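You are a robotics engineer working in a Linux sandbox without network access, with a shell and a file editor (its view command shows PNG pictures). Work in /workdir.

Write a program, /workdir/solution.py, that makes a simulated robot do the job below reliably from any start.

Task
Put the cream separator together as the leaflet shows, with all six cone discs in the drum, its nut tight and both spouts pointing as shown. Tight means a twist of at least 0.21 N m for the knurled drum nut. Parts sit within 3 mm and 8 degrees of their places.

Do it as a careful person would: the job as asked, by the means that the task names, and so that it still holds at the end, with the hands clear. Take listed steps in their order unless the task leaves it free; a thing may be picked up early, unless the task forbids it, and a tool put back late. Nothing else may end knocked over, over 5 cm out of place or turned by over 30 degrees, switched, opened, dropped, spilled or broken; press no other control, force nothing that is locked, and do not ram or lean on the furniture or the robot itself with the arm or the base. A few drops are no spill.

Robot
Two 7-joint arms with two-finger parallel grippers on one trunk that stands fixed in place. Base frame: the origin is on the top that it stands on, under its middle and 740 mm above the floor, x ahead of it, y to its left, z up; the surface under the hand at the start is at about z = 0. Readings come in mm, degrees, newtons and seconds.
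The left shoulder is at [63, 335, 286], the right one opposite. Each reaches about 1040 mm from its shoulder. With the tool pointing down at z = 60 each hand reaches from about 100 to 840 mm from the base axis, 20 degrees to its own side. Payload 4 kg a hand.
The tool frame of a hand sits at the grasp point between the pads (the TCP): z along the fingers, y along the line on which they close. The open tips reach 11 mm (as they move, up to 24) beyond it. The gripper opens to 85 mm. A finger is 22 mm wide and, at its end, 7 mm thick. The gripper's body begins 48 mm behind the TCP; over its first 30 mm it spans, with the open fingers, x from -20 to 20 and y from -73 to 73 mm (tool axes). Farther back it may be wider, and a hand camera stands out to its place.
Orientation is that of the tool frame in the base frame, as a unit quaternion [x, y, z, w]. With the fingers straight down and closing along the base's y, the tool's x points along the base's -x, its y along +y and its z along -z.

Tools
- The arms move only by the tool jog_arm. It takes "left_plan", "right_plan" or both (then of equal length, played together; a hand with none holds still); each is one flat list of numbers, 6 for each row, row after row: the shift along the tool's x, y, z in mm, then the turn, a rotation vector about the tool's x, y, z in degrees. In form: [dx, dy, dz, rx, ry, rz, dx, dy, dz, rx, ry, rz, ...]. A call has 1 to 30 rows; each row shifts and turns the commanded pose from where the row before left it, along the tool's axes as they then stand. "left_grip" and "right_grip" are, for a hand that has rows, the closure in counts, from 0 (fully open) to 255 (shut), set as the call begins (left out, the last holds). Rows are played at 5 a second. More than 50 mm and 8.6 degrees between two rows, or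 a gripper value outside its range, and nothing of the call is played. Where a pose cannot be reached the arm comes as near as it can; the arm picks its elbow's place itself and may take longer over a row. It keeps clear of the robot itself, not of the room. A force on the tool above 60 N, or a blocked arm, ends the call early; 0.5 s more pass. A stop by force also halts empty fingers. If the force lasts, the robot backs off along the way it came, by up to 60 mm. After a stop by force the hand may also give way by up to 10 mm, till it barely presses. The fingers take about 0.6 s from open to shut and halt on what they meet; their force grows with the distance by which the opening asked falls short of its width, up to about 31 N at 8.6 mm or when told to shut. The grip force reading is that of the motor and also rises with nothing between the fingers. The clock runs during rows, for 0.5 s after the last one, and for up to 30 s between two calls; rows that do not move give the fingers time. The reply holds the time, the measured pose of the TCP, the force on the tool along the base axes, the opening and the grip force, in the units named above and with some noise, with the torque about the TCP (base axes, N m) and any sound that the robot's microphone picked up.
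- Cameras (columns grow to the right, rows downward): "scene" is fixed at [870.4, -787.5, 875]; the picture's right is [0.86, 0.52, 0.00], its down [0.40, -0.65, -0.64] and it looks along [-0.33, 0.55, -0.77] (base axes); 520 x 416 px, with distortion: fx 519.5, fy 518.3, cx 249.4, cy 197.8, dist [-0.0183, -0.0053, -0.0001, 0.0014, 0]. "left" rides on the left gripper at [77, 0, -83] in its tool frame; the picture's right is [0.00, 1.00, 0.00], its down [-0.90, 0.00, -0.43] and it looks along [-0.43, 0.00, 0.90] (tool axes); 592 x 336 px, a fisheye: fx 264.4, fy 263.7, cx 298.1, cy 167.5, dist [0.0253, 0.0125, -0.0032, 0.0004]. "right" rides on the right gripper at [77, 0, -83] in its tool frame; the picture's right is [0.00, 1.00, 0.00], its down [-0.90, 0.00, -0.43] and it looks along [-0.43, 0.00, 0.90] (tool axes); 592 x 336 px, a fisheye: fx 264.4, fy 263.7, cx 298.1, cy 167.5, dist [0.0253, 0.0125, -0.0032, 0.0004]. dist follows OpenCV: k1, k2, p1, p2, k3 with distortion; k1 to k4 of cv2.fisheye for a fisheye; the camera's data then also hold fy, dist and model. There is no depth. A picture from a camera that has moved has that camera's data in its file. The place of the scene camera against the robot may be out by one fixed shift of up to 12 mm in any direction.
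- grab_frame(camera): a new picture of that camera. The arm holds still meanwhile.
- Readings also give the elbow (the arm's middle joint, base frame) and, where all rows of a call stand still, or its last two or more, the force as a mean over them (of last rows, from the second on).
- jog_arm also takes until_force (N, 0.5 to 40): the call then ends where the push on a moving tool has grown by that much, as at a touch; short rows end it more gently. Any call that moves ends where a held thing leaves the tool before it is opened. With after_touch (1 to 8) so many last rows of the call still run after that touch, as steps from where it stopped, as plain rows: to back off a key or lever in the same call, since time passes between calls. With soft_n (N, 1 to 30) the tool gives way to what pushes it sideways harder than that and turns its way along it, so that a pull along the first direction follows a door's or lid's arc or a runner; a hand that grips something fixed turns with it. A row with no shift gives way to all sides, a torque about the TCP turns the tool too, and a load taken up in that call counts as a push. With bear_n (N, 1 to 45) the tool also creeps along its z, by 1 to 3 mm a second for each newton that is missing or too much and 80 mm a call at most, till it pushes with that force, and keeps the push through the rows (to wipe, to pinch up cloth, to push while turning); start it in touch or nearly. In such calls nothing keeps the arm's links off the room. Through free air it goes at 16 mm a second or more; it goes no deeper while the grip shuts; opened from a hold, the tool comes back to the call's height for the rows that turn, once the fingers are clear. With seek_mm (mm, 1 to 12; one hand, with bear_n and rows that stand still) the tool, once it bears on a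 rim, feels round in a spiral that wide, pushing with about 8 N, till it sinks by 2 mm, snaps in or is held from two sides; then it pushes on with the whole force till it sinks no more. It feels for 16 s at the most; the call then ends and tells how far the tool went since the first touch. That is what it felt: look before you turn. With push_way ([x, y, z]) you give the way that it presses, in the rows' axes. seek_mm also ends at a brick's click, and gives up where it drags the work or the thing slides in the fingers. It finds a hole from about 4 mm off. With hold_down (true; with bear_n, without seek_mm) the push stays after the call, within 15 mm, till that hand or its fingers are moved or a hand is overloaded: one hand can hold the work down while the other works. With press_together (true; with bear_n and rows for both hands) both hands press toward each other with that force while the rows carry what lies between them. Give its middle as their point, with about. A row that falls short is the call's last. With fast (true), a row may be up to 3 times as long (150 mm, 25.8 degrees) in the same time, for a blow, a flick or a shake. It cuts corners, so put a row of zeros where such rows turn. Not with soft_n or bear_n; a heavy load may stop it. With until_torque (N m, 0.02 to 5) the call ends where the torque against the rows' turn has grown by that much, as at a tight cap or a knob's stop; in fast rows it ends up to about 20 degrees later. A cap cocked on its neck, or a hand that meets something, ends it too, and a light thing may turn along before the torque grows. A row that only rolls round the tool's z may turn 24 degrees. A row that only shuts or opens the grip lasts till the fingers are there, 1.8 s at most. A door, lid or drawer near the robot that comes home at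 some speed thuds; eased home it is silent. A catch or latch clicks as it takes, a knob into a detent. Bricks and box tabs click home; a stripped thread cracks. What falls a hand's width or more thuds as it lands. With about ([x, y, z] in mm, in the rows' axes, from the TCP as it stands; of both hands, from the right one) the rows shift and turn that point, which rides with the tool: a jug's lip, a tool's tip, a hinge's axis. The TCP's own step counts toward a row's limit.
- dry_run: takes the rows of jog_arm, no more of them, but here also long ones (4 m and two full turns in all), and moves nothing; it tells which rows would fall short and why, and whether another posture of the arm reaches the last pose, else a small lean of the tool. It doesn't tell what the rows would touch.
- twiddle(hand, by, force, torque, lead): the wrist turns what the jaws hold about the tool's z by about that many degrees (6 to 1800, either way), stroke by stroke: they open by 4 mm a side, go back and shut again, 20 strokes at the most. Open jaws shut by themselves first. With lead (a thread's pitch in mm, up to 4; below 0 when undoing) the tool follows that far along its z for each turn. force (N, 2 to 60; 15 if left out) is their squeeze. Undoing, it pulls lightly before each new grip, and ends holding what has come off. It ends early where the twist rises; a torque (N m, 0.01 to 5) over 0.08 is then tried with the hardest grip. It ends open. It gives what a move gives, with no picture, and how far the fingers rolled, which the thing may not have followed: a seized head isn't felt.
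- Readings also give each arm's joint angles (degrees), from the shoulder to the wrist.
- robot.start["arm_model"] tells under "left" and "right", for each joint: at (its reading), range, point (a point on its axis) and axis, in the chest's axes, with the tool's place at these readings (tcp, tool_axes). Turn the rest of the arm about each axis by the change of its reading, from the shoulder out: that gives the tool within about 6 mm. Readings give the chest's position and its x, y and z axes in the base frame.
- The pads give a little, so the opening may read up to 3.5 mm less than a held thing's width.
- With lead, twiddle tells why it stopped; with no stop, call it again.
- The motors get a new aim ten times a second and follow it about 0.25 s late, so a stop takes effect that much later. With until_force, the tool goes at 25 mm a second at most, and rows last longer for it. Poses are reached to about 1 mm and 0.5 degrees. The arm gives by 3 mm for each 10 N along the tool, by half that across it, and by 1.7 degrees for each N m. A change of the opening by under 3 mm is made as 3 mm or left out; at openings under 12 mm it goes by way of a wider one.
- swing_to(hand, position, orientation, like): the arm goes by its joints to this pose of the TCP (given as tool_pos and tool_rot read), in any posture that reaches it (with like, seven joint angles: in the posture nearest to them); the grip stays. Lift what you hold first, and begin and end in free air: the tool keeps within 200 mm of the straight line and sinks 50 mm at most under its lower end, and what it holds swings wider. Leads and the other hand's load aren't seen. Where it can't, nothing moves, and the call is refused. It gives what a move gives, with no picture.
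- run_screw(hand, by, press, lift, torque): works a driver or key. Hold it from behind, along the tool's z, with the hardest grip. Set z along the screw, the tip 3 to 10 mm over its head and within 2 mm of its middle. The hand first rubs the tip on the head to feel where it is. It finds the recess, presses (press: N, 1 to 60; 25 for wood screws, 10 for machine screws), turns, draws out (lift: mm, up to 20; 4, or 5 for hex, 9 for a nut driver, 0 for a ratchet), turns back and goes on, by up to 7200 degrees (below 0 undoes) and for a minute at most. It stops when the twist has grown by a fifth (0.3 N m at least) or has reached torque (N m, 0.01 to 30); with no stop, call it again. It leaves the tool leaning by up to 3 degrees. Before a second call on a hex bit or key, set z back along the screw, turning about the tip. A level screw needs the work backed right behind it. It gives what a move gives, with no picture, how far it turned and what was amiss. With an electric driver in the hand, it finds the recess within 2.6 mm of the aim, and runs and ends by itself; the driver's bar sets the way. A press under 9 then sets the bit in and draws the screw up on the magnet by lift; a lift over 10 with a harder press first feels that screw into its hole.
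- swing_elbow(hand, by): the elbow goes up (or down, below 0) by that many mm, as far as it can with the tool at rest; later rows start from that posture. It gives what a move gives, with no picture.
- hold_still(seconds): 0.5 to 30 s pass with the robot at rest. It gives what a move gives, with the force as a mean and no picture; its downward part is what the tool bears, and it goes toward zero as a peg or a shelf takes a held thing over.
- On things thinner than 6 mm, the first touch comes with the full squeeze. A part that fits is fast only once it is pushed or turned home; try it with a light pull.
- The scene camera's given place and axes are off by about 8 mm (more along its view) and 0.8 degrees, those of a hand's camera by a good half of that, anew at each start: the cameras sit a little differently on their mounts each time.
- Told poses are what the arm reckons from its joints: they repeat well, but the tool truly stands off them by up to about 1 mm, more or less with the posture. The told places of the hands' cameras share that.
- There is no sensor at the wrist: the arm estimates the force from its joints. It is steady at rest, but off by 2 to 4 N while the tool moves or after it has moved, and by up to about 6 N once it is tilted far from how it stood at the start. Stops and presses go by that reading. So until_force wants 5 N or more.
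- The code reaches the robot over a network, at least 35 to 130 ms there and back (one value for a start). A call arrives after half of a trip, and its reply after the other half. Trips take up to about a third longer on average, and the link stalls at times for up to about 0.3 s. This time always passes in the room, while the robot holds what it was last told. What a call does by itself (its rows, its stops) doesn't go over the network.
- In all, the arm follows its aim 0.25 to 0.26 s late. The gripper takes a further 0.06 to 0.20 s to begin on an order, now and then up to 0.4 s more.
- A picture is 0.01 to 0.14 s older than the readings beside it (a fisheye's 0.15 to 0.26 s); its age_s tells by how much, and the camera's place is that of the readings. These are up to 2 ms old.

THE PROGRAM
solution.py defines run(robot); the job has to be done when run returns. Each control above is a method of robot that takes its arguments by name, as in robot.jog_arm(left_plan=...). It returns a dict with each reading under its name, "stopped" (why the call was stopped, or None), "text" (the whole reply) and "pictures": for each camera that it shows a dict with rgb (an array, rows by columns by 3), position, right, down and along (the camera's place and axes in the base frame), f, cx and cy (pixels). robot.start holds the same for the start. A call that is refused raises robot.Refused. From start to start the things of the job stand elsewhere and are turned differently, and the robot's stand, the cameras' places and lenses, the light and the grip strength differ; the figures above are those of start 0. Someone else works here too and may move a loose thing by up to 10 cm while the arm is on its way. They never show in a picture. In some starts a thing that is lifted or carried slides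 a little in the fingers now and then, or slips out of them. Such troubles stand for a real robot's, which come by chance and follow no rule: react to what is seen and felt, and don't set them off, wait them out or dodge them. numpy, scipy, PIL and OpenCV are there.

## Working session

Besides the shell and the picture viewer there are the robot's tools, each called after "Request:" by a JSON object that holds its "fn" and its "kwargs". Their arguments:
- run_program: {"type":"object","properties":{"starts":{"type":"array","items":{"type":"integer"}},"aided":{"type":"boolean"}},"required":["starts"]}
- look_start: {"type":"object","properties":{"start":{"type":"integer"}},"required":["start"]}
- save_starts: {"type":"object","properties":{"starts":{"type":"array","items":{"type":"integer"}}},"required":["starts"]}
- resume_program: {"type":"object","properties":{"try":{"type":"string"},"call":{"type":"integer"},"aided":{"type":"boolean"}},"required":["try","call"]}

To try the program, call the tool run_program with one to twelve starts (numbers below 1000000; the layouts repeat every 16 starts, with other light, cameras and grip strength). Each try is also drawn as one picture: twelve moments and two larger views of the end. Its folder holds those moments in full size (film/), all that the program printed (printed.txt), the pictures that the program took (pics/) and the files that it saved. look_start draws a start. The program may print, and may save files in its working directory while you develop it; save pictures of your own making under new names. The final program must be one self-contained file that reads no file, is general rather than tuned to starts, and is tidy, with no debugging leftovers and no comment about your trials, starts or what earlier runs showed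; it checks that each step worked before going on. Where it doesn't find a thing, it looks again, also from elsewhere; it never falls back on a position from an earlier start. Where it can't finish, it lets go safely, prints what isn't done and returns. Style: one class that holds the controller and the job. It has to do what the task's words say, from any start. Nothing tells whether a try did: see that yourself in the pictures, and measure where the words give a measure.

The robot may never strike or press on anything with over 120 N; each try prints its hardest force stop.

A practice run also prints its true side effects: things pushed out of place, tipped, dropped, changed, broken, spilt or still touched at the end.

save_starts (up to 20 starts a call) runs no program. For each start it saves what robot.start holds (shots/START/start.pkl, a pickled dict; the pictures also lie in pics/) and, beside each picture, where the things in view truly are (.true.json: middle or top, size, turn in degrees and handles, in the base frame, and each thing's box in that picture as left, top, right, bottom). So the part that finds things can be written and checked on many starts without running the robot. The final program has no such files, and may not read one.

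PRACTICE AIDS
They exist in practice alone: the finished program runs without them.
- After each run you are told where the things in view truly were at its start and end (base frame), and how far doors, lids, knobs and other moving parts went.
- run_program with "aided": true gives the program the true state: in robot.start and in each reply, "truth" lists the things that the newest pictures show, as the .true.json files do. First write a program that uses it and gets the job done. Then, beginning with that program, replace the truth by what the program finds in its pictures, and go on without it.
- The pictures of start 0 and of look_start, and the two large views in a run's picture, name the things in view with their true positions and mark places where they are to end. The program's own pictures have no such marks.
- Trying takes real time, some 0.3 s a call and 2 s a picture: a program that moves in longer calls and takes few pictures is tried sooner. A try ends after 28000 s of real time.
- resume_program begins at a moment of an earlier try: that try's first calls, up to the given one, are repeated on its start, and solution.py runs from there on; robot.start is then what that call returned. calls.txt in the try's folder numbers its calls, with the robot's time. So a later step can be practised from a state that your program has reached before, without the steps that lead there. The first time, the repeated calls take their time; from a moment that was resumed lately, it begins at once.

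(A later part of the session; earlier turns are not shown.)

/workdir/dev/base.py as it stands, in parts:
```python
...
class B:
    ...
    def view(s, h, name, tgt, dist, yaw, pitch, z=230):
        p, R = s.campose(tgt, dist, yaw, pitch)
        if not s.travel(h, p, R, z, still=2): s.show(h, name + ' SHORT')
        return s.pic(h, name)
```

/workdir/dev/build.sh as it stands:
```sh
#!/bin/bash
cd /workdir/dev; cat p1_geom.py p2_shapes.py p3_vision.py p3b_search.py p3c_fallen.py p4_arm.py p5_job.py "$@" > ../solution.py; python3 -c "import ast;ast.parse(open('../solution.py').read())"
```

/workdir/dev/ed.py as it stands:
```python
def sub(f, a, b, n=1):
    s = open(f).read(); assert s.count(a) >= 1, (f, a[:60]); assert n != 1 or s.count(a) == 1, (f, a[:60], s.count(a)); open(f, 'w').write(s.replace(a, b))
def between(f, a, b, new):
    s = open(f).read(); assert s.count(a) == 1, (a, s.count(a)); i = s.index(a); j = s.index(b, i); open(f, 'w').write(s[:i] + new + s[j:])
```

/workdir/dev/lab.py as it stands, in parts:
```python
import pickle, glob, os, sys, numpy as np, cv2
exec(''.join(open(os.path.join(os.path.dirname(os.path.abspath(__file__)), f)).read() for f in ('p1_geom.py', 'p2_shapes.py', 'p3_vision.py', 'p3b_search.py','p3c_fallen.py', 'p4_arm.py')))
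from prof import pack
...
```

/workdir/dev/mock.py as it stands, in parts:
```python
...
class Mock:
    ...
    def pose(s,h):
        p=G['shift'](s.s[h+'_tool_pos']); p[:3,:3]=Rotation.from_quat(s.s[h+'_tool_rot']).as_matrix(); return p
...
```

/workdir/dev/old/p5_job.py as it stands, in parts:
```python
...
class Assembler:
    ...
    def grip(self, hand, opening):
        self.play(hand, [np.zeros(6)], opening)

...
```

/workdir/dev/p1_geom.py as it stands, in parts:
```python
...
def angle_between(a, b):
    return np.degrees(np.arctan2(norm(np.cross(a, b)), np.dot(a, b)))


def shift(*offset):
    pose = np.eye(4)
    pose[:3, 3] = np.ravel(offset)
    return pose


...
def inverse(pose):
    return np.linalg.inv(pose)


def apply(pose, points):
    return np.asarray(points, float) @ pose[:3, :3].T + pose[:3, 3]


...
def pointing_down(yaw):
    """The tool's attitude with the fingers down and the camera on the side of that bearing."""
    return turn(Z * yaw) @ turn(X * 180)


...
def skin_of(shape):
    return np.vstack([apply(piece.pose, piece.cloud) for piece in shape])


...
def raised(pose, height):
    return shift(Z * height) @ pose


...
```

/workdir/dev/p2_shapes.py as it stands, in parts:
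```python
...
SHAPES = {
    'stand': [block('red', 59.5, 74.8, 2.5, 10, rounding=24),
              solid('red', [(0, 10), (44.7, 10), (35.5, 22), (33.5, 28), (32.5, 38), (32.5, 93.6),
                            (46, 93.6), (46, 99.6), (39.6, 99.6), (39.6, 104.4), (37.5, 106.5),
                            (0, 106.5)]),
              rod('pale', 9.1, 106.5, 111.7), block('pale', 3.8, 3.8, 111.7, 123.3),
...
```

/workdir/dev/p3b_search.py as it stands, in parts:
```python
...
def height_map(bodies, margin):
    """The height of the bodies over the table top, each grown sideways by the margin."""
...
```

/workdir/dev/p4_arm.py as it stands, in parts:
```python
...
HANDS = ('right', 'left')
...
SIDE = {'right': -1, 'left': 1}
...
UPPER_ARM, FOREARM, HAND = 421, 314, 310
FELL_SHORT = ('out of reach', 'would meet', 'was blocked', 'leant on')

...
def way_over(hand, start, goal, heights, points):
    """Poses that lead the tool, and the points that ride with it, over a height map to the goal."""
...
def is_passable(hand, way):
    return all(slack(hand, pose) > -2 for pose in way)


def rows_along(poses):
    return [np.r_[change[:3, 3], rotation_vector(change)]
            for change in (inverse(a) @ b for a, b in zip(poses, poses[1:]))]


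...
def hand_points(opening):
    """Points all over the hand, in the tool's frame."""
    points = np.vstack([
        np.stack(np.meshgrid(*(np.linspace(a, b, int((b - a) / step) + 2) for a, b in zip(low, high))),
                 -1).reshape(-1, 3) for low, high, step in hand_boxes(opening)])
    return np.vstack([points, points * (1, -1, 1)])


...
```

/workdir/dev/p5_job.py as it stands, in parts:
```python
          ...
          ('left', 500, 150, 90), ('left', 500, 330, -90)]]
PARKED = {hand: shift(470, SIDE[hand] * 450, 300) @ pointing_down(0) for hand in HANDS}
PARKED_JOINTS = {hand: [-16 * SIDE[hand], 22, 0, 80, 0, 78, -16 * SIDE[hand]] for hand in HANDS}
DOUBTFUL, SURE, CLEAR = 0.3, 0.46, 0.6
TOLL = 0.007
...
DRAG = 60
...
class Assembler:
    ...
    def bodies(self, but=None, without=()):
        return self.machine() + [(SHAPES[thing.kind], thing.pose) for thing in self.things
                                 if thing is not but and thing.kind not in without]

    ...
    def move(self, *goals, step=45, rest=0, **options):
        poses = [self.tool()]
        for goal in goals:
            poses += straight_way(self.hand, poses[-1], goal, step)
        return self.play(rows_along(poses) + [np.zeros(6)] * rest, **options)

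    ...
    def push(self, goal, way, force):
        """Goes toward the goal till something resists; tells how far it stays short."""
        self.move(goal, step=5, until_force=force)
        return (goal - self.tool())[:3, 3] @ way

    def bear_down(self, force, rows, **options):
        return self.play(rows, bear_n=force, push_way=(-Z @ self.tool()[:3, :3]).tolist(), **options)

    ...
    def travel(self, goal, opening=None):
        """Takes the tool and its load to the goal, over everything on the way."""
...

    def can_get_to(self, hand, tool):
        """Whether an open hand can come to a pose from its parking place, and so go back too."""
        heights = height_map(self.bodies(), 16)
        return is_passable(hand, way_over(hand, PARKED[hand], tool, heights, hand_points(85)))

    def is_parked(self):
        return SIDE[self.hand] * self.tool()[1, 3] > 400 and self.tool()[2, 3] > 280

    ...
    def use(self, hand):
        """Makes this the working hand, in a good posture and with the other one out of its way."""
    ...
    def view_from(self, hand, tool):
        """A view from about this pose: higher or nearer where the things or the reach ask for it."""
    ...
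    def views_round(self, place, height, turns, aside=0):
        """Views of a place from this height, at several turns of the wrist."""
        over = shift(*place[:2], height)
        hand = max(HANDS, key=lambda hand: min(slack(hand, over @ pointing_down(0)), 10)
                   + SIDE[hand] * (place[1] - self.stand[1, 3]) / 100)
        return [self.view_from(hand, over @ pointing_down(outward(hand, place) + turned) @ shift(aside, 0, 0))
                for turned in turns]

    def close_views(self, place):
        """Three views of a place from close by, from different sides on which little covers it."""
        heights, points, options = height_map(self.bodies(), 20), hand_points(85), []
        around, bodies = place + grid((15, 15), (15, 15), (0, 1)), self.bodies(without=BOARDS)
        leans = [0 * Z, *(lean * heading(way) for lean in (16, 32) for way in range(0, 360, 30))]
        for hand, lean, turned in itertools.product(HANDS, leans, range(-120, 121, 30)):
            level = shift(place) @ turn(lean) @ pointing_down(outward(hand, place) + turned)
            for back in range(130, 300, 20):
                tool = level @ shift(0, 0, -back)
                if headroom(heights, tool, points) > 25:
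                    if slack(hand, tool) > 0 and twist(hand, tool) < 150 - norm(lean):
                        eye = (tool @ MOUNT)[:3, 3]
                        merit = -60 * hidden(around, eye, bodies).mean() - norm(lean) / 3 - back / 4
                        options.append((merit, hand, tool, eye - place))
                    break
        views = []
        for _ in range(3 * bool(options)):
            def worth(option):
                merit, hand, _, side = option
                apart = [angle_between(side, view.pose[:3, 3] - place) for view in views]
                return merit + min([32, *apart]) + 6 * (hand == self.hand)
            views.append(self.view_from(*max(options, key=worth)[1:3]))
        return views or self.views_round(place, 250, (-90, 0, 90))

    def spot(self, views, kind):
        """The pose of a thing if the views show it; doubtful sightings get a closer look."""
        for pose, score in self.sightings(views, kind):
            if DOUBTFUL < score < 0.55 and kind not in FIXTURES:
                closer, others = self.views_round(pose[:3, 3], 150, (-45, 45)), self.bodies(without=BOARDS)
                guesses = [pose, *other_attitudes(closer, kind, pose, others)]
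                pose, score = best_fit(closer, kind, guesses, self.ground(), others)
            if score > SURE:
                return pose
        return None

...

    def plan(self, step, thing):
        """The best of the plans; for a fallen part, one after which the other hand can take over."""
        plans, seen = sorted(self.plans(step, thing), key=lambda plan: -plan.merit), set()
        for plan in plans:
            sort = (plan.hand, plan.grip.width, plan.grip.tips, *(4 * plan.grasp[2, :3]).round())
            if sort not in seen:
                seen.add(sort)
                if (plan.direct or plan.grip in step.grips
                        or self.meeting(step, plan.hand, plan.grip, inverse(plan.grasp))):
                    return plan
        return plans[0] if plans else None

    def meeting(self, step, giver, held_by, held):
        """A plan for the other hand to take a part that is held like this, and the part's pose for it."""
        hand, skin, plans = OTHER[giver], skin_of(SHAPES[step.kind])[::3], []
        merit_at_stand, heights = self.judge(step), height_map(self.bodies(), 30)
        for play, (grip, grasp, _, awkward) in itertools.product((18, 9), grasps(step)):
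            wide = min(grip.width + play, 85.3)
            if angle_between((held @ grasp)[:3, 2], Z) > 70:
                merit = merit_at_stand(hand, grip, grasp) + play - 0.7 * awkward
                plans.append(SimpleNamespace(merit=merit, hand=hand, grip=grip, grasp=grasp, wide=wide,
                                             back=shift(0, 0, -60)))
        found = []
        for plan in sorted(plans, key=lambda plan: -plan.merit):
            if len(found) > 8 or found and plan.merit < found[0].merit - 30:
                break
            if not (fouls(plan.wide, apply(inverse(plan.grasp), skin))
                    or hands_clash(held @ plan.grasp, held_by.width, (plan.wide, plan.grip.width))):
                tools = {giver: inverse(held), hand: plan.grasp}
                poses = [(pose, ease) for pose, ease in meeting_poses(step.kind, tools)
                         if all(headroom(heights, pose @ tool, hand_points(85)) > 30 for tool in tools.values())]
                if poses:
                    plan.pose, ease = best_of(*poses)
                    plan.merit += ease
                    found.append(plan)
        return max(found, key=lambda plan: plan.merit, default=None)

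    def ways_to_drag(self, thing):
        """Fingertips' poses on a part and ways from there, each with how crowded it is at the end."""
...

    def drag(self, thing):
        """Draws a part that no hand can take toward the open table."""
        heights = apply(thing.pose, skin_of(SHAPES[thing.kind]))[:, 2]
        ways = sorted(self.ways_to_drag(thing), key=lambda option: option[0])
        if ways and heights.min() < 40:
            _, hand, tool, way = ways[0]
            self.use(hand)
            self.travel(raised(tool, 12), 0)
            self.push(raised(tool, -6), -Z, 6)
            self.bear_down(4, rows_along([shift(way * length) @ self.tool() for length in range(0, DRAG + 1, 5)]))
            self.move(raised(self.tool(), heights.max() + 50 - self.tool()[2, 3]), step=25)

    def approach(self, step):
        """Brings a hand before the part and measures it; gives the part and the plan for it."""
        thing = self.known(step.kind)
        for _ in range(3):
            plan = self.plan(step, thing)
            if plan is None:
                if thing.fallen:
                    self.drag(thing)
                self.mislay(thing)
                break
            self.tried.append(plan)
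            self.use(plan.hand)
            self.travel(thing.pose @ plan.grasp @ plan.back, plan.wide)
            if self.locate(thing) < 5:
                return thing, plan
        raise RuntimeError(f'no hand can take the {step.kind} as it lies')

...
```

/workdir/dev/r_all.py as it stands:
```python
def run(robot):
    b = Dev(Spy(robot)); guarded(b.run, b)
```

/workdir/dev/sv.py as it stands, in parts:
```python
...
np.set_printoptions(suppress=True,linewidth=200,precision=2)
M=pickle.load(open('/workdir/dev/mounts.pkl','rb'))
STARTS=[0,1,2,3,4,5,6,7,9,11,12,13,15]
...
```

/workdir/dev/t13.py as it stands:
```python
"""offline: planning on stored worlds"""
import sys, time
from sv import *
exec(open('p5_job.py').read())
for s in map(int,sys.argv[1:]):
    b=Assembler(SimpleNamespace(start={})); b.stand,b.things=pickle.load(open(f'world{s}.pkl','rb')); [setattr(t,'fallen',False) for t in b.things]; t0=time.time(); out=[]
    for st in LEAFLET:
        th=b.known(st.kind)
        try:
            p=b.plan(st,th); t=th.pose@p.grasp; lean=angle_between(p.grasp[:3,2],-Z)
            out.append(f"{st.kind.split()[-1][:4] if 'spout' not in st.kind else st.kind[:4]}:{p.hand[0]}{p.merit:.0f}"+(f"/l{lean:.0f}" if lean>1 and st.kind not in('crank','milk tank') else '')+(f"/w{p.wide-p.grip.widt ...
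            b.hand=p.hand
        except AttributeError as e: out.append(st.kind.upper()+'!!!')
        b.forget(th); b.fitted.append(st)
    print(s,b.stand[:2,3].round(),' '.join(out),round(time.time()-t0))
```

```bash
cd /workdir/dev; export OMP_NUM_THREADS=1 OPENBLAS_NUM_THREADS=1
(python3 - <<'EOF'
import sys; sys.path.insert(0,'/workdir/dev')
from ed import *
between('p5_job.py','    def can_get_to(','    def is_parked(','')
sub('p4_arm.py','''def rows_along(poses):''','''def can_get_to(hand, tool, heights):
    """Whether an open hand can come to a pose from its parking place, and so go back too."""
    return is_passable(hand, way_over(hand, PARKED[hand], tool, heights, hand_points(85)))


def rows_along(poses):''')
sub('p5_job.py','''PARKED = {hand: shift(470, SIDE[hand] * 450, 300) @ pointing_down(0) for hand in HANDS}
PARKED_JOINTS = {hand: [-16 * SIDE[hand], 22, 0, 80, 0, 78, -16 * SIDE[hand]] for hand in HANDS}
''','')
sub('p4_arm.py','''FELL_SHORT =''','''PARKED = {hand: shift(470, SIDE[hand] * 450, 300) @ pointing_down(0) for hand in HANDS}
PARKED_JOINTS = {hand: [-16 * SIDE[hand], 22, 0, 80, 0, 78, -16 * SIDE[hand]] for hand in HANDS}
FELL_SHORT =''')
between('p5_job.py','''        views = []
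        for _ in range(3 * bool(options)):''','    def spot(','''        views = []

        def worth(option):
            merit, hand, _, side = option
            apart = [angle_between(side, view.pose[:3, 3] - place) for view in views]
            return merit + min([32, *apart]) + 6 * (hand == self.hand)

        for _ in range(3):
            for _, hand, tool, _ in sorted(options, key=worth, reverse=True):
                if can_get_to(hand, tool, heights):
                    views.append(self.view_from(hand, tool))
                    break
        return views or self.views_round(place, 250, (-90, 0, 90))

''')
between('p5_job.py','    def plan(self','    def meeting(','''    def plan(self, step, thing):
        """The best of the plans; for a fallen part, one after which the other hand can take over."""
        plans = sorted(self.plans(step, thing), key=lambda plan: -plan.merit)
        heights, sorts = height_map(self.bodies(), 16), {}
        for plan in plans:
            sort = (plan.hand, plan.grip.width, plan.grip.tips, *(4 * plan.grasp[2, :3]).round())
            if sort not in sorts and can_get_to(plan.hand, thing.pose @ plan.grasp @ plan.back, heights):
                sorts[sort] = plan
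                if (plan.direct or plan.grip in step.grips
                        or self.meeting(step, plan.hand, plan.grip, inverse(plan.grasp))):
                    return plan
        return next(iter(sorts.values() or ([] if thing.fallen else plans)), None)

''')
sub('p5_job.py','''            if angle_between((held @ grasp)[:3, 2], Z) > 70:''','''            if wide > grip.width + 8 and angle_between((held @ grasp)[:3, 2], Z) > 70:''')
between('p5_job.py','    def drag(','    def approach(','''    def drag(self, thing):
        """Draws a part that no hand can take toward the open table."""
        levels = apply(thing.pose, skin_of(SHAPES[thing.kind]))[:, 2]
        heights = height_map(self.bodies(), 16)
        for _, hand, tool, way in sorted(self.ways_to_drag(thing), key=lambda option: option[0]):
            if levels.min() < 40 and can_get_to(hand, raised(tool, 12), heights):
                self.use(hand)
                self.travel(raised(tool, 12), 0)
                self.push(raised(tool, -np.ptp(levels)), -Z, 6)
                stroke = [shift(way * length) @ self.tool() for length in range(0, DRAG + 1, 5)]
                self.bear_down(4, rows_along(stroke))
                self.move(raised(self.tool(), levels.max() + 50 - self.tool()[2, 3]), step=25)
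                return

''')
EOF
)
(python3 t13.py 0 1 2 3 4 5 > /tmp/n1.txt 2>&1 &  python3 t13.py 6 7 9 11 12 15 > /tmp/n2.txt 2>&1; wait); cat /tmp/n1.txt /tmp/n2.txt; cat sv.py | head -20
```

```text
0 [ 527. -191.] cran:l53 bott:r53 ring:r53 disc:r53 disc:r53 disc:r53 disc:r53 disc:r53 disc:r53 hood:r53 nut:r46/l11 skim:l-57 crea:r53 cham:l44/l8 floa:r53 tank:l52 tap:r50 5
1 [551. -85.] cran:l53 bott:r53 ring:r53 disc:r53 disc:r53 disc:r53 disc:r53 disc:r53 disc:r53 hood:r48/l8 nut:r53 skim:l46/LIP crea:l53 cham:l53 floa:r53 tank:l52 tap:r47/l8 5
2 [ 520. -186.] cran:l53 bott:r53 ring:r53 disc:r53 disc:r53 disc:r53 disc:r53 disc:r53 disc:r53 hood:r53 nut:r36/l11 skim:r47/LIP crea:r53 cham:l47/l8 floa:r53 tank:r53 tap:r51 5
3 [ 510. -192.] cran:l52 bott:r53 ring:r53 disc:r53 disc:r53 disc:r53 disc:r53 disc:r53 disc:r53 hood:r53 nut:r53 skim:l-57/LIP crea:r53 cham:l47/l8 floa:r53 tank:r53 tap:r49 5
4 [519. -86.] cran:l53 bott:r53 ring:r53 disc:r53 disc:r53 disc:r53 disc:r53 disc:r53 disc:r53 hood:r53 nut:r53 skim:l53/LIP crea:l53 cham:l53 floa:r52 tank:l52 tap:r47/l8 6
5 [509. -90.] cran:l53 bott:r53 ring:r53 disc:r53 disc:r53 disc:r53 disc:r53 disc:r53 disc:r53 hood:r53 nut:r53 skim:l53/LIP crea:l53 cham:l53 floa:r53 tank:l53 tap:r47/l8 6
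6 [ 521. -182.] cran:l52 bott:r53 ring:r53 disc:r53 disc:r53 disc:r53 disc:r53 disc:r53 disc:r53 hood:r53 nut:r27/l33 skim:l-57/LIP crea:r53 cham:l47/l8 floa:r53 tank:r53 tap:r50 6
7 [523. -87.] cran:l48 bott:r53 ring:r53 disc:r53 disc:r53 disc:r53 disc:r53 disc:r53 disc:r53 hood:r53 nut:r53 skim:l53/LIP crea:l53 cham:l53 floa:r53 tank:l52 tap:r47/l8 5
9 [ 517. -186.] cran:l53 bott:r53 ring:r53 disc:r53 disc:r53 disc:r53 disc:r53 disc:r53 disc:r53 hood:r53 nut:r15/l33 skim:l-57 crea:r53 cham:l47/l8 floa:r53 tank:l52 tap:r50 4
11 [521. -86.] cran:l53 bott:r53 ring:r52 disc:r53 disc:r53 disc:r53 disc:r53 disc:r53 disc:r53 hood:r53 nut:r53 skim:r53/LIP crea:r53 cham:l53 floa:r53 tank:l52 tap:r47/l8 5
12 [528.  16.] cran:l46 bott:r53 ring:r53 disc:r53 disc:r53 disc:r53 disc:r53 disc:r53 disc:r53 hood:r53 nut:r53 skim:l53/LIP crea:l53 cham:l53 floa:r53 tank:l53 tap:l48/l8 6
15 [530. -89.] cran:l53 bott:r53 ring:r52 disc:r53 disc:r53 disc:r53 disc:r53 disc:r53 disc:r53 hood:r53 nut:r53 skim:l52/LIP crea:l53 cham:l53 floa:r53 tank:l52 tap:r47/l8 6
from lab import *
np.set_printoptions(suppress=True,linewidth=200,precision=2)
M=pickle.load(open('/workdir/dev/mounts.pkl','rb'))
STARTS=[0,1,2,3,4,5,6,7,9,11,12,13,15]
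def dir_of(s): return [d for d,h in M if d.rstrip('/').endswith(f'start{s}')][0]
def overs(s,cal=False):
    d=dir_of(s); return [lview(f,M[d,h][int(cal)]) for h in 'lr' for f in sorted(glob.glob(d+h+'_over*.pkl'))]
def truths(vs):
    T={}
    for v in vs:
        for t in v.truth: T[t['name'],tuple(np.round(np.array(t['centre'][:2])/8))]=t
    return list(T.values())
```

```bash
cd /workdir/dev; export OMP_NUM_THREADS=1 OPENBLAS_NUM_THREADS=1; ./build.sh x_debug.py r_all.py; time python3 mock.py 6 2>&1 | tail -5; tail -5 /tmp/mock/log.txt 2>/dev/null| cut -c1-200; df -h /workdir | tail -1; du -sh ../runs
```

```text
17 fitted; finished ; t 449.4000000000001 ['skim milk spout needed another grip.']
  push short -0.0 off [-0. -0. -0.] F [0.0, 0.0, 0.0] n 313
  stand 0.60 d [0. 0. 0.] yaw 81.1 []
  check 0.00 [-0.  0.  0.] z[ 0. -0.] yaw -0.0 misfit 0.0 p0316_r_tap []
== snap 316 t=447.0000000000001 cpu=10 tap
The separator is put together.
/dev/vda        252G  7.8G   74G  10% /
5.8G	../runs
real	0m10.114s
user	0m9.774s
sys	0m0.166s
```

Request:
{"fn": "run_program", "kwargs": {"starts": [102,103,104,105,106,107,108,109,110,111,112,113]}}

```text
start 102: the program ran to its end; ended at 861 s after 451 calls; force stops 0; side effects: none; picture: runs/046_start102/film.png
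truly, at the start (base frame, mm): separator stand middle [523.0, -171.0, 62.0], turned 81.0 degrees; crank middle [425.0, 33.0, 21.0], turned 92.0 degrees; drum bottom middle [484.0, -522.0, 52.0], turned -19.0 degrees; sealing ring middle [508.0, -421.0, 24.0], turned 91.0 degrees; cone disc middle [670.0, -502.0, 29.0], turned 91.0 degrees; cone disc middle [668.0, -417.0, 29.0], turned 91.0 degrees; cone disc middle [666.0, -332.0, 29.0], turned 91.0 degrees; cone disc middle [590.0, -504.0, 29.0], turned 91.0 degrees; cone disc middle [588.0, -419.0, 29.0], turned 91.0 degrees; cone disc middle [586.0, -334.0, 29.0], turned 91.0 degrees; drum hood middle [561.0, -638.0, 25.0], turned 35.0 degrees; skim milk spout middle [632.0, 70.0, 44.0], turned 42.0 degrees; cream spout middle [527.0, 71.0, 31.0], turned 142.0 degrees; float chamber middle [647.0, 316.0, 27.0], turned 11.0 degrees; float middle [388.0, -141.0, 14.0], turned 142.0 degrees; milk tank middle [396.0, 271.0, 53.0], turned -57.0 degrees
truly, at the end (base frame, mm): separator stand middle [523.0, -171.0, 62.0], turned 81.0 degrees; crank middle [535.0, -99.0, 47.0], turned 81.0 degrees; skim milk spout middle [539.0, -199.0, 134.0], turned 81.0 degrees; cream spout middle [542.0, -171.0, 183.0], turned 80.0 degrees; float chamber middle [520.0, -181.0, 219.0], turned -4.0 degrees; milk tank middle [520.0, -180.0, 277.0], turned -85.0 degrees; tap rod middle [521.0, -180.0, 293.0], turned 108.0 degrees; left separator board middle [548.0, -420.0, 22.0], turned 91.0 degrees; separator leaflet middle [243.0, -410.0, 133.0], turned 82.0 degrees; right separator board middle [523.0, 128.0, 5.0], turned 92.0 degrees
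17 fitted; finished ; t 861.1 ['drum nut did not come up.', 'skim milk spout needed another grip.', 'right arm was stopped on its way.', 'tap was not quite in its place.', 'tap was not quite in its place.', 'tap was not quite in its place.', 'tap was not quite in its place.']

start 103: the program ran to its end; ended at 631 s after 347 calls; force stops 0; side effects: none; picture: runs/046_start103/film.png
truly, at the start (base frame, mm): separator stand middle [520.0, -76.0, 62.0], turned 104.0 degrees; crank middle [442.0, 171.0, 21.0], turned 88.0 degrees; drum bottom middle [569.0, -479.0, 42.0], turned 50.0 degrees; sealing ring middle [507.0, -311.0, 24.0], turned 87.0 degrees; cone disc middle [662.0, -406.0, 29.0], turned 87.0 degrees; cone disc middle [667.0, -321.0, 29.0], turned 87.0 degrees; cone disc middle [672.0, -236.0, 29.0], turned 87.0 degrees; cone disc middle [582.0, -401.0, 29.0], turned 87.0 degrees; cone disc middle [587.0, -316.0, 29.0], turned 87.0 degrees; cone disc middle [592.0, -231.0, 29.0], turned 87.0 degrees; drum hood middle [356.0, 37.0, 25.0], turned 137.0 degrees; skim milk spout middle [652.0, 190.0, 44.0], turned 38.0 degrees; cream spout middle [547.0, 201.0, 31.0], turned 138.0 degrees; float chamber middle [654.0, 438.0, 27.0], turned 12.0 degrees; float middle [397.0, -291.0, 24.0], turned -55.0 degrees; milk tank middle [478.0, 401.0, 53.0], turned 86.0 degrees
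truly, at the end (base frame, mm): separator stand middle [520.0, -76.0, 62.0], turned 104.0 degrees; crank middle [502.0, -5.0, 47.0], turned 104.0 degrees; skim milk spout middle [544.0, -95.0, 134.0], turned 105.0 degrees; cream spout middle [537.0, -69.0, 183.0], turned 105.0 degrees; float chamber middle [522.0, -87.0, 219.0], turned -45.0 degrees; milk tank middle [523.0, -87.0, 277.0], turned 11.0 degrees; tap rod middle [522.0, -87.0, 293.0], turned 103.0 degrees; separator leaflet middle [246.0, -366.0, 133.0], turned 88.0 degrees; left separator board middle [547.0, -314.0, 22.0], turned 87.0 degrees; right separator board middle [547.0, 258.0, 5.0], turned 88.0 degrees
17 fitted; finished ; t 630.9 []

start 104: the program ran to its end; ended at 705 s after 377 calls; force stops 0; side effects: none; picture: runs/046_start104/film.png
truly, at the start (base frame, mm): separator stand middle [537.0, -175.0, 62.0], turned 83.0 degrees; crank middle [435.0, 71.0, 21.0], turned 86.0 degrees; drum bottom middle [422.0, -587.0, 42.0], turned 158.0 degrees; sealing ring middle [508.0, -410.0, 24.0], turned 88.0 degrees; cone disc middle [666.0, -499.0, 29.0], turned 88.0 degrees; cone disc middle [668.0, -414.0, 29.0], turned 88.0 degrees; cone disc middle [670.0, -329.0, 29.0], turned 88.0 degrees; cone disc middle [586.0, -497.0, 29.0], turned 88.0 degrees; cone disc middle [588.0, -412.0, 29.0], turned 88.0 degrees; cone disc middle [591.0, -327.0, 29.0], turned 88.0 degrees; drum hood middle [679.0, -78.0, 25.0], turned 128.0 degrees; skim milk spout middle [645.0, 82.0, 44.0], turned 36.0 degrees; cream spout middle [541.0, 96.0, 31.0], turned 136.0 degrees; float chamber middle [713.0, 323.0, 26.0], turned -91.0 degrees; float middle [505.0, -600.0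, 14.0], turned -81.0 degrees; milk tank middle [503.0, 311.0, 53.0], turned -126.0 degrees
truly, at the end (base frame, mm): separator stand middle [537.0, -175.0, 62.0], turned 83.0 degrees; crank middle [546.0, -103.0, 47.0], turned 83.0 degrees; skim milk spout middle [553.0, -201.0, 134.0], turned 82.0 degrees; cream spout middle [556.0, -173.0, 183.0], turned 82.0 degrees; float chamber middle [536.0, -184.0, 219.0], turned -157.0 degrees; milk tank middle [536.0, -185.0, 277.0], turned 130.0 degrees; tap rod middle [536.0, -186.0, 293.0], turned 107.0 degrees; separator leaflet middle [250.0, -432.0, 133.0], turned 92.0 degrees; left separator board middle [548.0, -411.0, 22.0], turned 88.0 degrees; right separator board middle [543.0, 153.0, 5.0], turned 86.0 degrees
17 fitted; finished ; t 704.9 ['skim milk spout needed another grip.']

start 105: the program ran to its end; ended at 774 s after 417 calls; force stops 0; side effects: none; picture: runs/046_start105/film.png
truly, at the start (base frame, mm): separator stand middle [517.0, -174.0, 62.0], turned 95.0 degrees; crank middle [461.0, 61.0, 21.0], turned 89.0 degrees; drum bottom middle [497.0, -504.0, 52.0], turned 86.0 degrees; sealing ring middle [503.0, -420.0, 24.0], turned 86.0 degrees; cone disc middle [657.0, -516.0, 29.0], turned 86.0 degrees; cone disc middle [663.0, -431.0, 29.0], turned 86.0 degrees; cone disc middle [668.0, -346.0, 29.0], turned 86.0 degrees; cone disc middle [577.0, -510.0, 29.0], turned 86.0 degrees; cone disc middle [583.0, -425.0, 29.0], turned 86.0 degrees; cone disc middle [589.0, -340.0, 29.0], turned 86.0 degrees; drum hood middle [509.0, -335.0, 35.0], turned 86.0 degrees; skim milk spout middle [670.0, 87.0, 44.0], turned 39.0 degrees; cream spout middle [566.0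, 94.0, 31.0], turned 139.0 degrees; float chamber middle [707.0, 335.0, 27.0], turned 86.0 degrees; float middle [417.0, -527.0, 24.0], turned -154.0 degrees; milk tank middle [560.0, 333.0, 49.0], turned 172.0 degrees
truly, at the end (base frame, mm): separator stand middle [517.0, -174.0, 62.0], turned 95.0 degrees; crank middle [510.0, -102.0, 47.0], turned 95.0 degrees; skim milk spout middle [538.0, -197.0, 134.0], turned 95.0 degrees; cream spout middle [537.0, -171.0, 183.0], turned 95.0 degrees; float chamber middle [518.0, -186.0, 219.0], turned 72.0 degrees; milk tank middle [517.0, -186.0, 277.0], turned -178.0 degrees; tap rod middle [519.0, -187.0, 293.0], turned 108.0 degrees; left separator board middle [543.0, -422.0, 22.0], turned 86.0 degrees; separator leaflet middle [246.0, -433.0, 133.0], turned 90.0 degrees; right separator board middle [564.0, 151.0, 5.0], turned 89.0 degrees
17 fitted; finished ; t 774.2 ['skim milk spout needed another grip.', 'tap was not quite in its place.', 'tap was not quite in its place.', 'tap was not quite in its place.', 'tap was not quite in its place.']

start 106: the program ran to its end; ended at 634 s after 352 calls; force stops 0; side effects: none; picture: runs/046_start106/film.png
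truly, at the start (base frame, mm): separator stand middle [520.0, -75.0, 62.0], turned 90.0 degrees; crank middle [429.0, 168.0, 21.0], turned 84.0 degrees; drum bottom middle [512.0, -469.0, 42.0], turned 102.0 degrees; sealing ring middle [502.0, -312.0, 24.0], turned 89.0 degrees; cone disc middle [661.0, -400.0, 29.0], turned 89.0 degrees; cone disc middle [662.0, -315.0, 29.0], turned 89.0 degrees; cone disc middle [664.0, -230.0, 29.0], turned 89.0 degrees; cone disc middle [581.0, -399.0, 29.0], turned 89.0 degrees; cone disc middle [582.0, -314.0, 29.0], turned 89.0 degrees; cone disc middle [584.0, -229.0, 29.0], turned 89.0 degrees; drum hood middle [676.0, -90.0, 25.0], turned 121.0 degrees; skim milk spout middle [640.0, 174.0, 44.0], turned 34.0 degrees; cream spout middle [536.0, 190.0, 31.0], turned 134.0 degrees; float chamber middle [621.0, 381.0, 31.0], turned 175.0 degrees; float middle [597.0, -486.0, 14.0], turned 27.0 degrees; milk tank middle [467.0, 393.0, 53.0], turned -117.0 degrees
truly, at the end (base frame, mm): separator stand middle [520.0, -75.0, 62.0], turned 90.0 degrees; crank middle [521.0, -2.0, 47.0], turned 90.0 degrees; skim milk spout middle [539.0, -99.0, 134.0], turned 90.0 degrees; cream spout middle [539.0, -71.0, 183.0], turned 90.0 degrees; float chamber middle [519.0, -85.0, 219.0], turned 133.0 degrees; milk tank middle [520.0, -85.0, 277.0], turned 170.0 degrees; tap rod middle [520.0, -84.0, 293.0], turned 104.0 degrees; separator leaflet middle [245.0, -380.0, 133.0], turned 89.0 degrees; left separator board middle [542.0, -313.0, 22.0], turned 89.0 degrees; right separator board middle [540.0, 247.0, 5.0], turned 84.0 degrees
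17 fitted; finished ; t 634.1 []

start 107: the program ran to its end; ended at 683 s after 364 calls; force stops 0; side effects: none; picture: runs/046_start107/film.png
truly, at the start (base frame, mm): separator stand middle [520.0, -75.0, 62.0], turned 90.0 degrees; crank middle [453.0, 138.0, 21.0], turned 93.0 degrees; drum bottom middle [545.0, -500.0, 42.0], turned 56.0 degrees; sealing ring middle [505.0, -320.0, 24.0], turned 90.0 degrees; cone disc middle [665.0, -405.0, 29.0], turned 90.0 degrees; cone disc middle [665.0, -320.0, 29.0], turned 90.0 degrees; cone disc middle [665.0, -235.0, 29.0], turned 90.0 degrees; cone disc middle [585.0, -405.0, 29.0], turned 90.0 degrees; cone disc middle [585.0, -320.0, 29.0], turned 90.0 degrees; cone disc middle [585.0, -235.0, 29.0], turned 90.0 degrees; drum hood middle [505.0, -235.0, 35.0], turned 90.0 degrees; skim milk spout middle [696.0, -83.0, 34.0], turned -133.0 degrees; cream spout middle [556.0, 177.0, 31.0], turned 143.0 degrees; float chamber middle [712.0, 273.0, 31.0], turned -62.0 degrees; float middle [429.0, -481.0, 14.0], turned 57.0 degrees; milk tank middle [509.0, 418.0, 48.0], turned 122.0 degrees
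truly, at the end (base frame, mm): separator stand middle [520.0, -75.0, 62.0], turned 90.0 degrees; crank middle [521.0, -2.0, 47.0], turned 90.0 degrees; skim milk spout middle [538.0, -100.0, 134.0], turned 89.0 degrees; cream spout middle [539.0, -73.0, 183.0], turned 89.0 degrees; float chamber middle [519.0, -86.0, 219.0], turned -107.0 degrees; milk tank middle [519.0, -87.0, 277.0], turned 50.0 degrees; tap rod middle [520.0, -86.0, 293.0], turned 103.0 degrees; separator leaflet middle [263.0, -387.0, 133.0], turned 88.0 degrees; left separator board middle [545.0, -320.0, 22.0], turned 90.0 degrees; right separator board middle [551.0, 233.0, 5.0], turned 93.0 degrees
17 fitted; finished ; t 682.9 ['and can take the crank as it lies.']

start 108: the program ran to its end; ended at 649 s after 351 calls; force stops 0; side effects: none; picture: runs/046_start108/film.png
truly, at the start (base frame, mm): separator stand middle [529.0, 26.0, 62.0], turned 86.0 degrees; crank middle [430.0, 251.0, 21.0], turned 90.0 degrees; drum bottom middle [574.0, -398.0, 42.0], turned -52.0 degrees; sealing ring middle [505.0, -220.0, 24.0], turned 90.0 degrees; cone disc middle [665.0, -305.0, 29.0], turned 90.0 degrees; cone disc middle [665.0, -220.0, 29.0], turned 90.0 degrees; cone disc middle [665.0, -135.0, 29.0], turned 90.0 degrees; cone disc middle [585.0, -305.0, 29.0], turned 90.0 degrees; cone disc middle [585.0, -220.0, 29.0], turned 90.0 degrees; cone disc middle [585.0, -135.0, 29.0], turned 90.0 degrees; drum hood middle [364.0, 94.0, 25.0], turned 24.0 degrees; skim milk spout middle [639.0, 279.0, 44.0], turned 40.0 degrees; cream spout middle [534.0, 285.0, 31.0], turned 140.0 degrees; float chamber middle [680.0, 491.0, 28.0], turned -143.0 degrees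; float middle [455.0, -382.0, 14.0], turned 14.0 degrees; milk tank middle [477.0, 480.0, 53.0], turned 8.0 degrees
truly, at the end (base frame, mm): separator stand middle [529.0, 26.0, 62.0], turned 86.0 degrees; crank middle [534.0, 98.0, 47.0], turned 86.0 degrees; skim milk spout middle [545.0, 1.0, 134.0], turned 86.0 degrees; cream spout middle [547.0, 28.0, 183.0], turned 86.0 degrees; float chamber middle [526.0, 16.0, 219.0], turned 151.0 degrees; milk tank middle [526.0, 16.0, 277.0], turned -60.0 degrees; tap rod middle [526.0, 15.0, 293.0], turned 115.0 degrees; right separator board middle [532.0, 342.0, 5.0], turned 90.0 degrees; separator leaflet middle [245.0, -240.0, 133.0], turned 98.0 degrees; left separator board middle [545.0, -220.0, 22.0], turned 90.0 degrees
17 fitted; finished ; t 648.5 []

start 109: the program ran to its end; ended at 721 s after 389 calls; force stops 0; side effects: none; picture: runs/046_start109/film.png
truly, at the start (base frame, mm): separator stand middle [520.0, -175.0, 62.0], turned 90.0 degrees; crank middle [434.0, 34.0, 21.0], turned 92.0 degrees; drum bottom middle [512.0, -603.0, 42.0], turned -6.0 degrees; sealing ring middle [503.0, -447.0, 24.0], turned 96.0 degrees; cone disc middle [671.0, -515.0, 29.0], turned 96.0 degrees; cone disc middle [662.0, -430.0, 29.0], turned 96.0 degrees; cone disc middle [654.0, -346.0, 29.0], turned 96.0 degrees; cone disc middle [592.0, -523.0, 29.0], turned 96.0 degrees; cone disc middle [583.0, -439.0, 29.0], turned 96.0 degrees; cone disc middle [574.0, -354.0, 29.0], turned 96.0 degrees; drum hood middle [686.0, -139.0, 25.0], turned -30.0 degrees; skim milk spout middle [642.0, 68.0, 44.0], turned 42.0 degrees; cream spout middle [537.0, 71.0, 31.0], turned 142.0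 degrees; float chamber middle [683.0, 230.0, 31.0], turned 77.0 degrees; float middle [649.0, -255.0, 14.0], turned -116.0 degrees; milk tank middle [383.0, 280.0, 49.0], turned -129.0 degrees
truly, at the end (base frame, mm): separator stand middle [520.0, -175.0, 62.0], turned 90.0 degrees; crank middle [521.0, -103.0, 47.0], turned 90.0 degrees; skim milk spout middle [539.0, -199.0, 134.0], turned 89.0 degrees; cream spout middle [539.0, -173.0, 183.0], turned 89.0 degrees; float chamber middle [519.0, -186.0, 219.0], turned 11.0 degrees; float middle [519.0, -186.0, 224.0], turned -97.0 degrees; milk tank middle [520.0, -186.0, 277.0], turned -111.0 degrees; tap rod middle [520.0, -187.0, 293.0], turned 123.0 degrees; left separator board middle [543.0, -443.0, 22.0], turned 96.0 degrees; separator leaflet middle [241.0, -479.0, 133.0], turned 91.0 degrees; right separator board middle [533.0, 127.0, 5.0], turned 92.0 degrees
17 fitted; finished ; t 721.3 ['skim milk spout needed another grip.']

start 110: the program ran to its end; ended at 725 s after 385 calls; force stops 0; side effects: none; picture: runs/046_start110/film.png
truly, at the start (base frame, mm): separator stand middle [518.0, -127.0, 62.0], turned 96.0 degrees; crank middle [435.0, 108.0, 21.0], turned 83.0 degrees; drum bottom middle [626.0, -534.0, 42.0], turned -5.0 degrees; sealing ring middle [502.0, -350.0, 24.0], turned 89.0 degrees; cone disc middle [661.0, -436.0, 29.0], turned 89.0 degrees; cone disc middle [662.0, -351.0, 29.0], turned 89.0 degrees; cone disc middle [663.0, -266.0, 29.0], turned 89.0 degrees; cone disc middle [581.0, -436.0, 29.0], turned 89.0 degrees; cone disc middle [582.0, -351.0, 29.0], turned 89.0 degrees; cone disc middle [583.0, -266.0, 29.0], turned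 89.0 degrees; drum hood middle [655.0, -55.0, 25.0], turned 144.0 degrees; skim milk spout middle [646.0, 112.0, 44.0], turned 33.0 degrees; cream spout middle [543.0, 130.0, 31.0], turned 133.0 degrees; float chamber middle [627.0, 319.0, 31.0], turned -99.0 degrees; float middle [437.0, -549.0, 14.0], turned -179.0 degrees; milk tank middle [446.0, 362.0, 51.0], turned -58.0 degrees
truly, at the end (base frame, mm): separator stand middle [518.0, -127.0, 62.0], turned 96.0 degrees; crank middle [510.0, -54.0, 47.0], turned 96.0 degrees; skim milk spout middle [538.0, -148.0, 134.0], turned 96.0 degrees; cream spout middle [537.0, -123.0, 183.0], turned 95.0 degrees; float chamber middle [519.0, -137.0, 219.0], turned -99.0 degrees; milk tank middle [519.0, -137.0, 277.0], turned -78.0 degrees; tap rod middle [520.0, -136.0, 293.0], turned 98.0 degrees; separator leaflet middle [244.0, -384.0, 133.0], turned 88.0 degrees; left separator board middle [542.0, -350.0, 22.0], turned 89.0 degrees; right separator board middle [547.0, 187.0, 5.0], turned 83.0 degrees
17 fitted; finished ; t 725.2 ['drum bottom is no longer where it was.', 'skim milk spout needed another grip.']

start 111: the program ran to its end; ended at 641 s after 361 calls; force stops 0; side effects: none; picture: runs/046_start111/film.png
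truly, at the start (base frame, mm): separator stand middle [530.0, -77.0, 62.0], turned 91.0 degrees; crank middle [442.0, 132.0, 21.0], turned 91.0 degrees; drum bottom middle [680.0, -448.0, 42.0], turned -178.0 degrees; sealing ring middle [509.0, -300.0, 24.0], turned 93.0 degrees; cone disc middle [673.0, -377.0, 29.0], turned 93.0 degrees; cone disc middle [669.0, -292.0, 29.0], turned 93.0 degrees; cone disc middle [665.0, -207.0, 29.0], turned 93.0 degrees; cone disc middle [593.0, -381.0, 29.0], turned 93.0 degrees; cone disc middle [589.0, -296.0, 29.0], turned 93.0 degrees; cone disc middle [585.0, -211.0, 29.0], turned 93.0 degrees; drum hood middle [505.0, -215.0, 35.0], turned 93.0 degrees; skim milk spout middle [650.0, 165.0, 44.0], turned 41.0 degrees; cream spout middle [545.0, 168.0, 31.0], turned 141.0 degrees; float chamber middle [650.0, 352.0, 31.0], turned 23.0 degrees; float middle [357.0, 18.0, 14.0], turned -101.0 degrees; milk tank middle [487.0, 412.0, 48.0], turned -103.0 degrees
truly, at the end (base frame, mm): separator stand middle [530.0, -77.0, 62.0], turned 91.0 degrees; crank middle [529.0, -4.0, 47.0], turned 91.0 degrees; skim milk spout middle [548.0, -101.0, 134.0], turned 91.0 degrees; cream spout middle [548.0, -73.0, 183.0], turned 91.0 degrees; float chamber middle [529.0, -86.0, 219.0], turned -20.0 degrees; milk tank middle [529.0, -87.0, 277.0], turned -175.0 degrees; tap rod middle [529.0, -87.0, 293.0], turned 103.0 degrees; separator leaflet middle [256.0, -348.0, 133.0], turned 87.0 degrees; left separator board middle [549.0, -298.0, 22.0], turned 93.0 degrees; right separator board middle [541.0, 225.0, 5.0], turned 91.0 degrees
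17 fitted; finished ; t 641.3 []

start 112: the program ran to its end; ended at 671 s after 375 calls; force stops 0; side effects: none; picture: runs/046_start112/film.png
truly, at the start (base frame, mm): separator stand middle [526.0, -179.0, 62.0], turned 91.0 degrees; crank middle [452.0, 44.0, 21.0], turned 87.0 degrees; drum bottom middle [411.0, -549.0, 42.0], turned 146.0 degrees; sealing ring middle [500.0, -405.0, 24.0], turned 91.0 degrees; cone disc middle [661.0, -488.0, 29.0], turned 91.0 degrees; cone disc middle [660.0, -403.0, 29.0], turned 91.0 degrees; cone disc middle [659.0, -318.0, 29.0], turned 91.0 degrees; cone disc middle [581.0, -489.0, 29.0], turned 91.0 degrees; cone disc middle [580.0, -404.0, 29.0], turned 91.0 degrees; cone disc middle [579.0, -319.0, 29.0], turned 91.0 degrees; drum hood middle [676.0, -172.0, 25.0], turned 36.0 degrees; skim milk spout middle [662.0, 62.0, 44.0], turned 37.0 degrees; cream spout middle [558.0, 73.0, 31.0], turned 137.0 degrees; float chamber middle [665.0, 268.0, 31.0], turned 156.0 degrees; float middle [494.0, -491.0, 24.0], turned 74.0 degrees; milk tank middle [460.0, 302.0, 51.0], turned -130.0 degrees
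truly, at the end (base frame, mm): separator stand middle [526.0, -179.0, 62.0], turned 91.0 degrees; crank middle [525.0, -106.0, 47.0], turned 91.0 degrees; skim milk spout middle [546.0, -201.0, 134.0], turned 90.0 degrees; cream spout middle [546.0, -175.0, 183.0], turned 90.0 degrees; float chamber middle [526.0, -188.0, 219.0], turned 156.0 degrees; milk tank middle [526.0, -188.0, 277.0], turned 123.0 degrees; tap rod middle [527.0, -187.0, 293.0], turned 108.0 degrees; left separator board middle [540.0, -405.0, 22.0], turned 91.0 degrees; separator leaflet middle [245.0, -414.0, 133.0], turned 93.0 degrees; right separator board middle [558.0, 130.0, 5.0], turned 87.0 degrees
17 fitted; finished ; t 670.6 ['skim milk spout needed another grip.']

start 113: the program ran to its end; ended at 706 s after 378 calls; force stops 0; side effects: none; picture: runs/046_start113/film.png
truly, at the start (base frame, mm): separator stand middle [550.0, -74.0, 62.0], turned 89.0 degrees; crank middle [422.0, 150.0, 21.0], turned 90.0 degrees; drum bottom middle [558.0, -480.0, 42.0], turned -127.0 degrees; sealing ring middle [523.0, -315.0, 24.0], turned 90.0 degrees; cone disc middle [683.0, -401.0, 29.0], turned 90.0 degrees; cone disc middle [683.0, -316.0, 29.0], turned 90.0 degrees; cone disc middle [684.0, -231.0, 29.0], turned 90.0 degrees; cone disc middle [603.0, -400.0, 29.0], turned 90.0 degrees; cone disc middle [603.0, -315.0, 29.0], turned 90.0 degrees; cone disc middle [604.0, -230.0, 29.0], turned 90.0 degrees; drum hood middle [696.0, -22.0, 25.0], turned 45.0 degrees; skim milk spout middle [631.0, 178.0, 44.0], turned 40.0 degrees; cream spout middle [526.0, 184.0, 31.0], turned 140.0 degrees; float chamber middle [601.0, 351.0, 31.0], turned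 -105.0 degrees; float middle [415.0, -364.0, 24.0], turned -144.0 degrees; milk tank middle [367.0, 368.0, 50.0], turned 2.0 degrees
truly, at the end (base frame, mm): separator stand middle [551.0, -74.0, 62.0], turned 89.0 degrees; crank middle [552.0, -1.0, 47.0], turned 89.0 degrees; skim milk spout middle [569.0, -98.0, 134.0], turned 89.0 degrees; cream spout middle [569.0, -71.0, 183.0], turned 89.0 degrees; float chamber middle [550.0, -84.0, 219.0], turned -161.0 degrees; milk tank middle [552.0, -84.0, 277.0], turned -25.0 degrees; tap rod middle [552.0, -84.0, 293.0], turned 102.0 degrees; separator leaflet middle [238.0, -359.0, 133.0], turned 91.0 degrees; left separator board middle [563.0, -315.0, 22.0], turned 90.0 degrees; right separator board middle [524.0, 241.0, 5.0], turned 90.0 degrees
17 fitted; finished ; t 706.0 []
```

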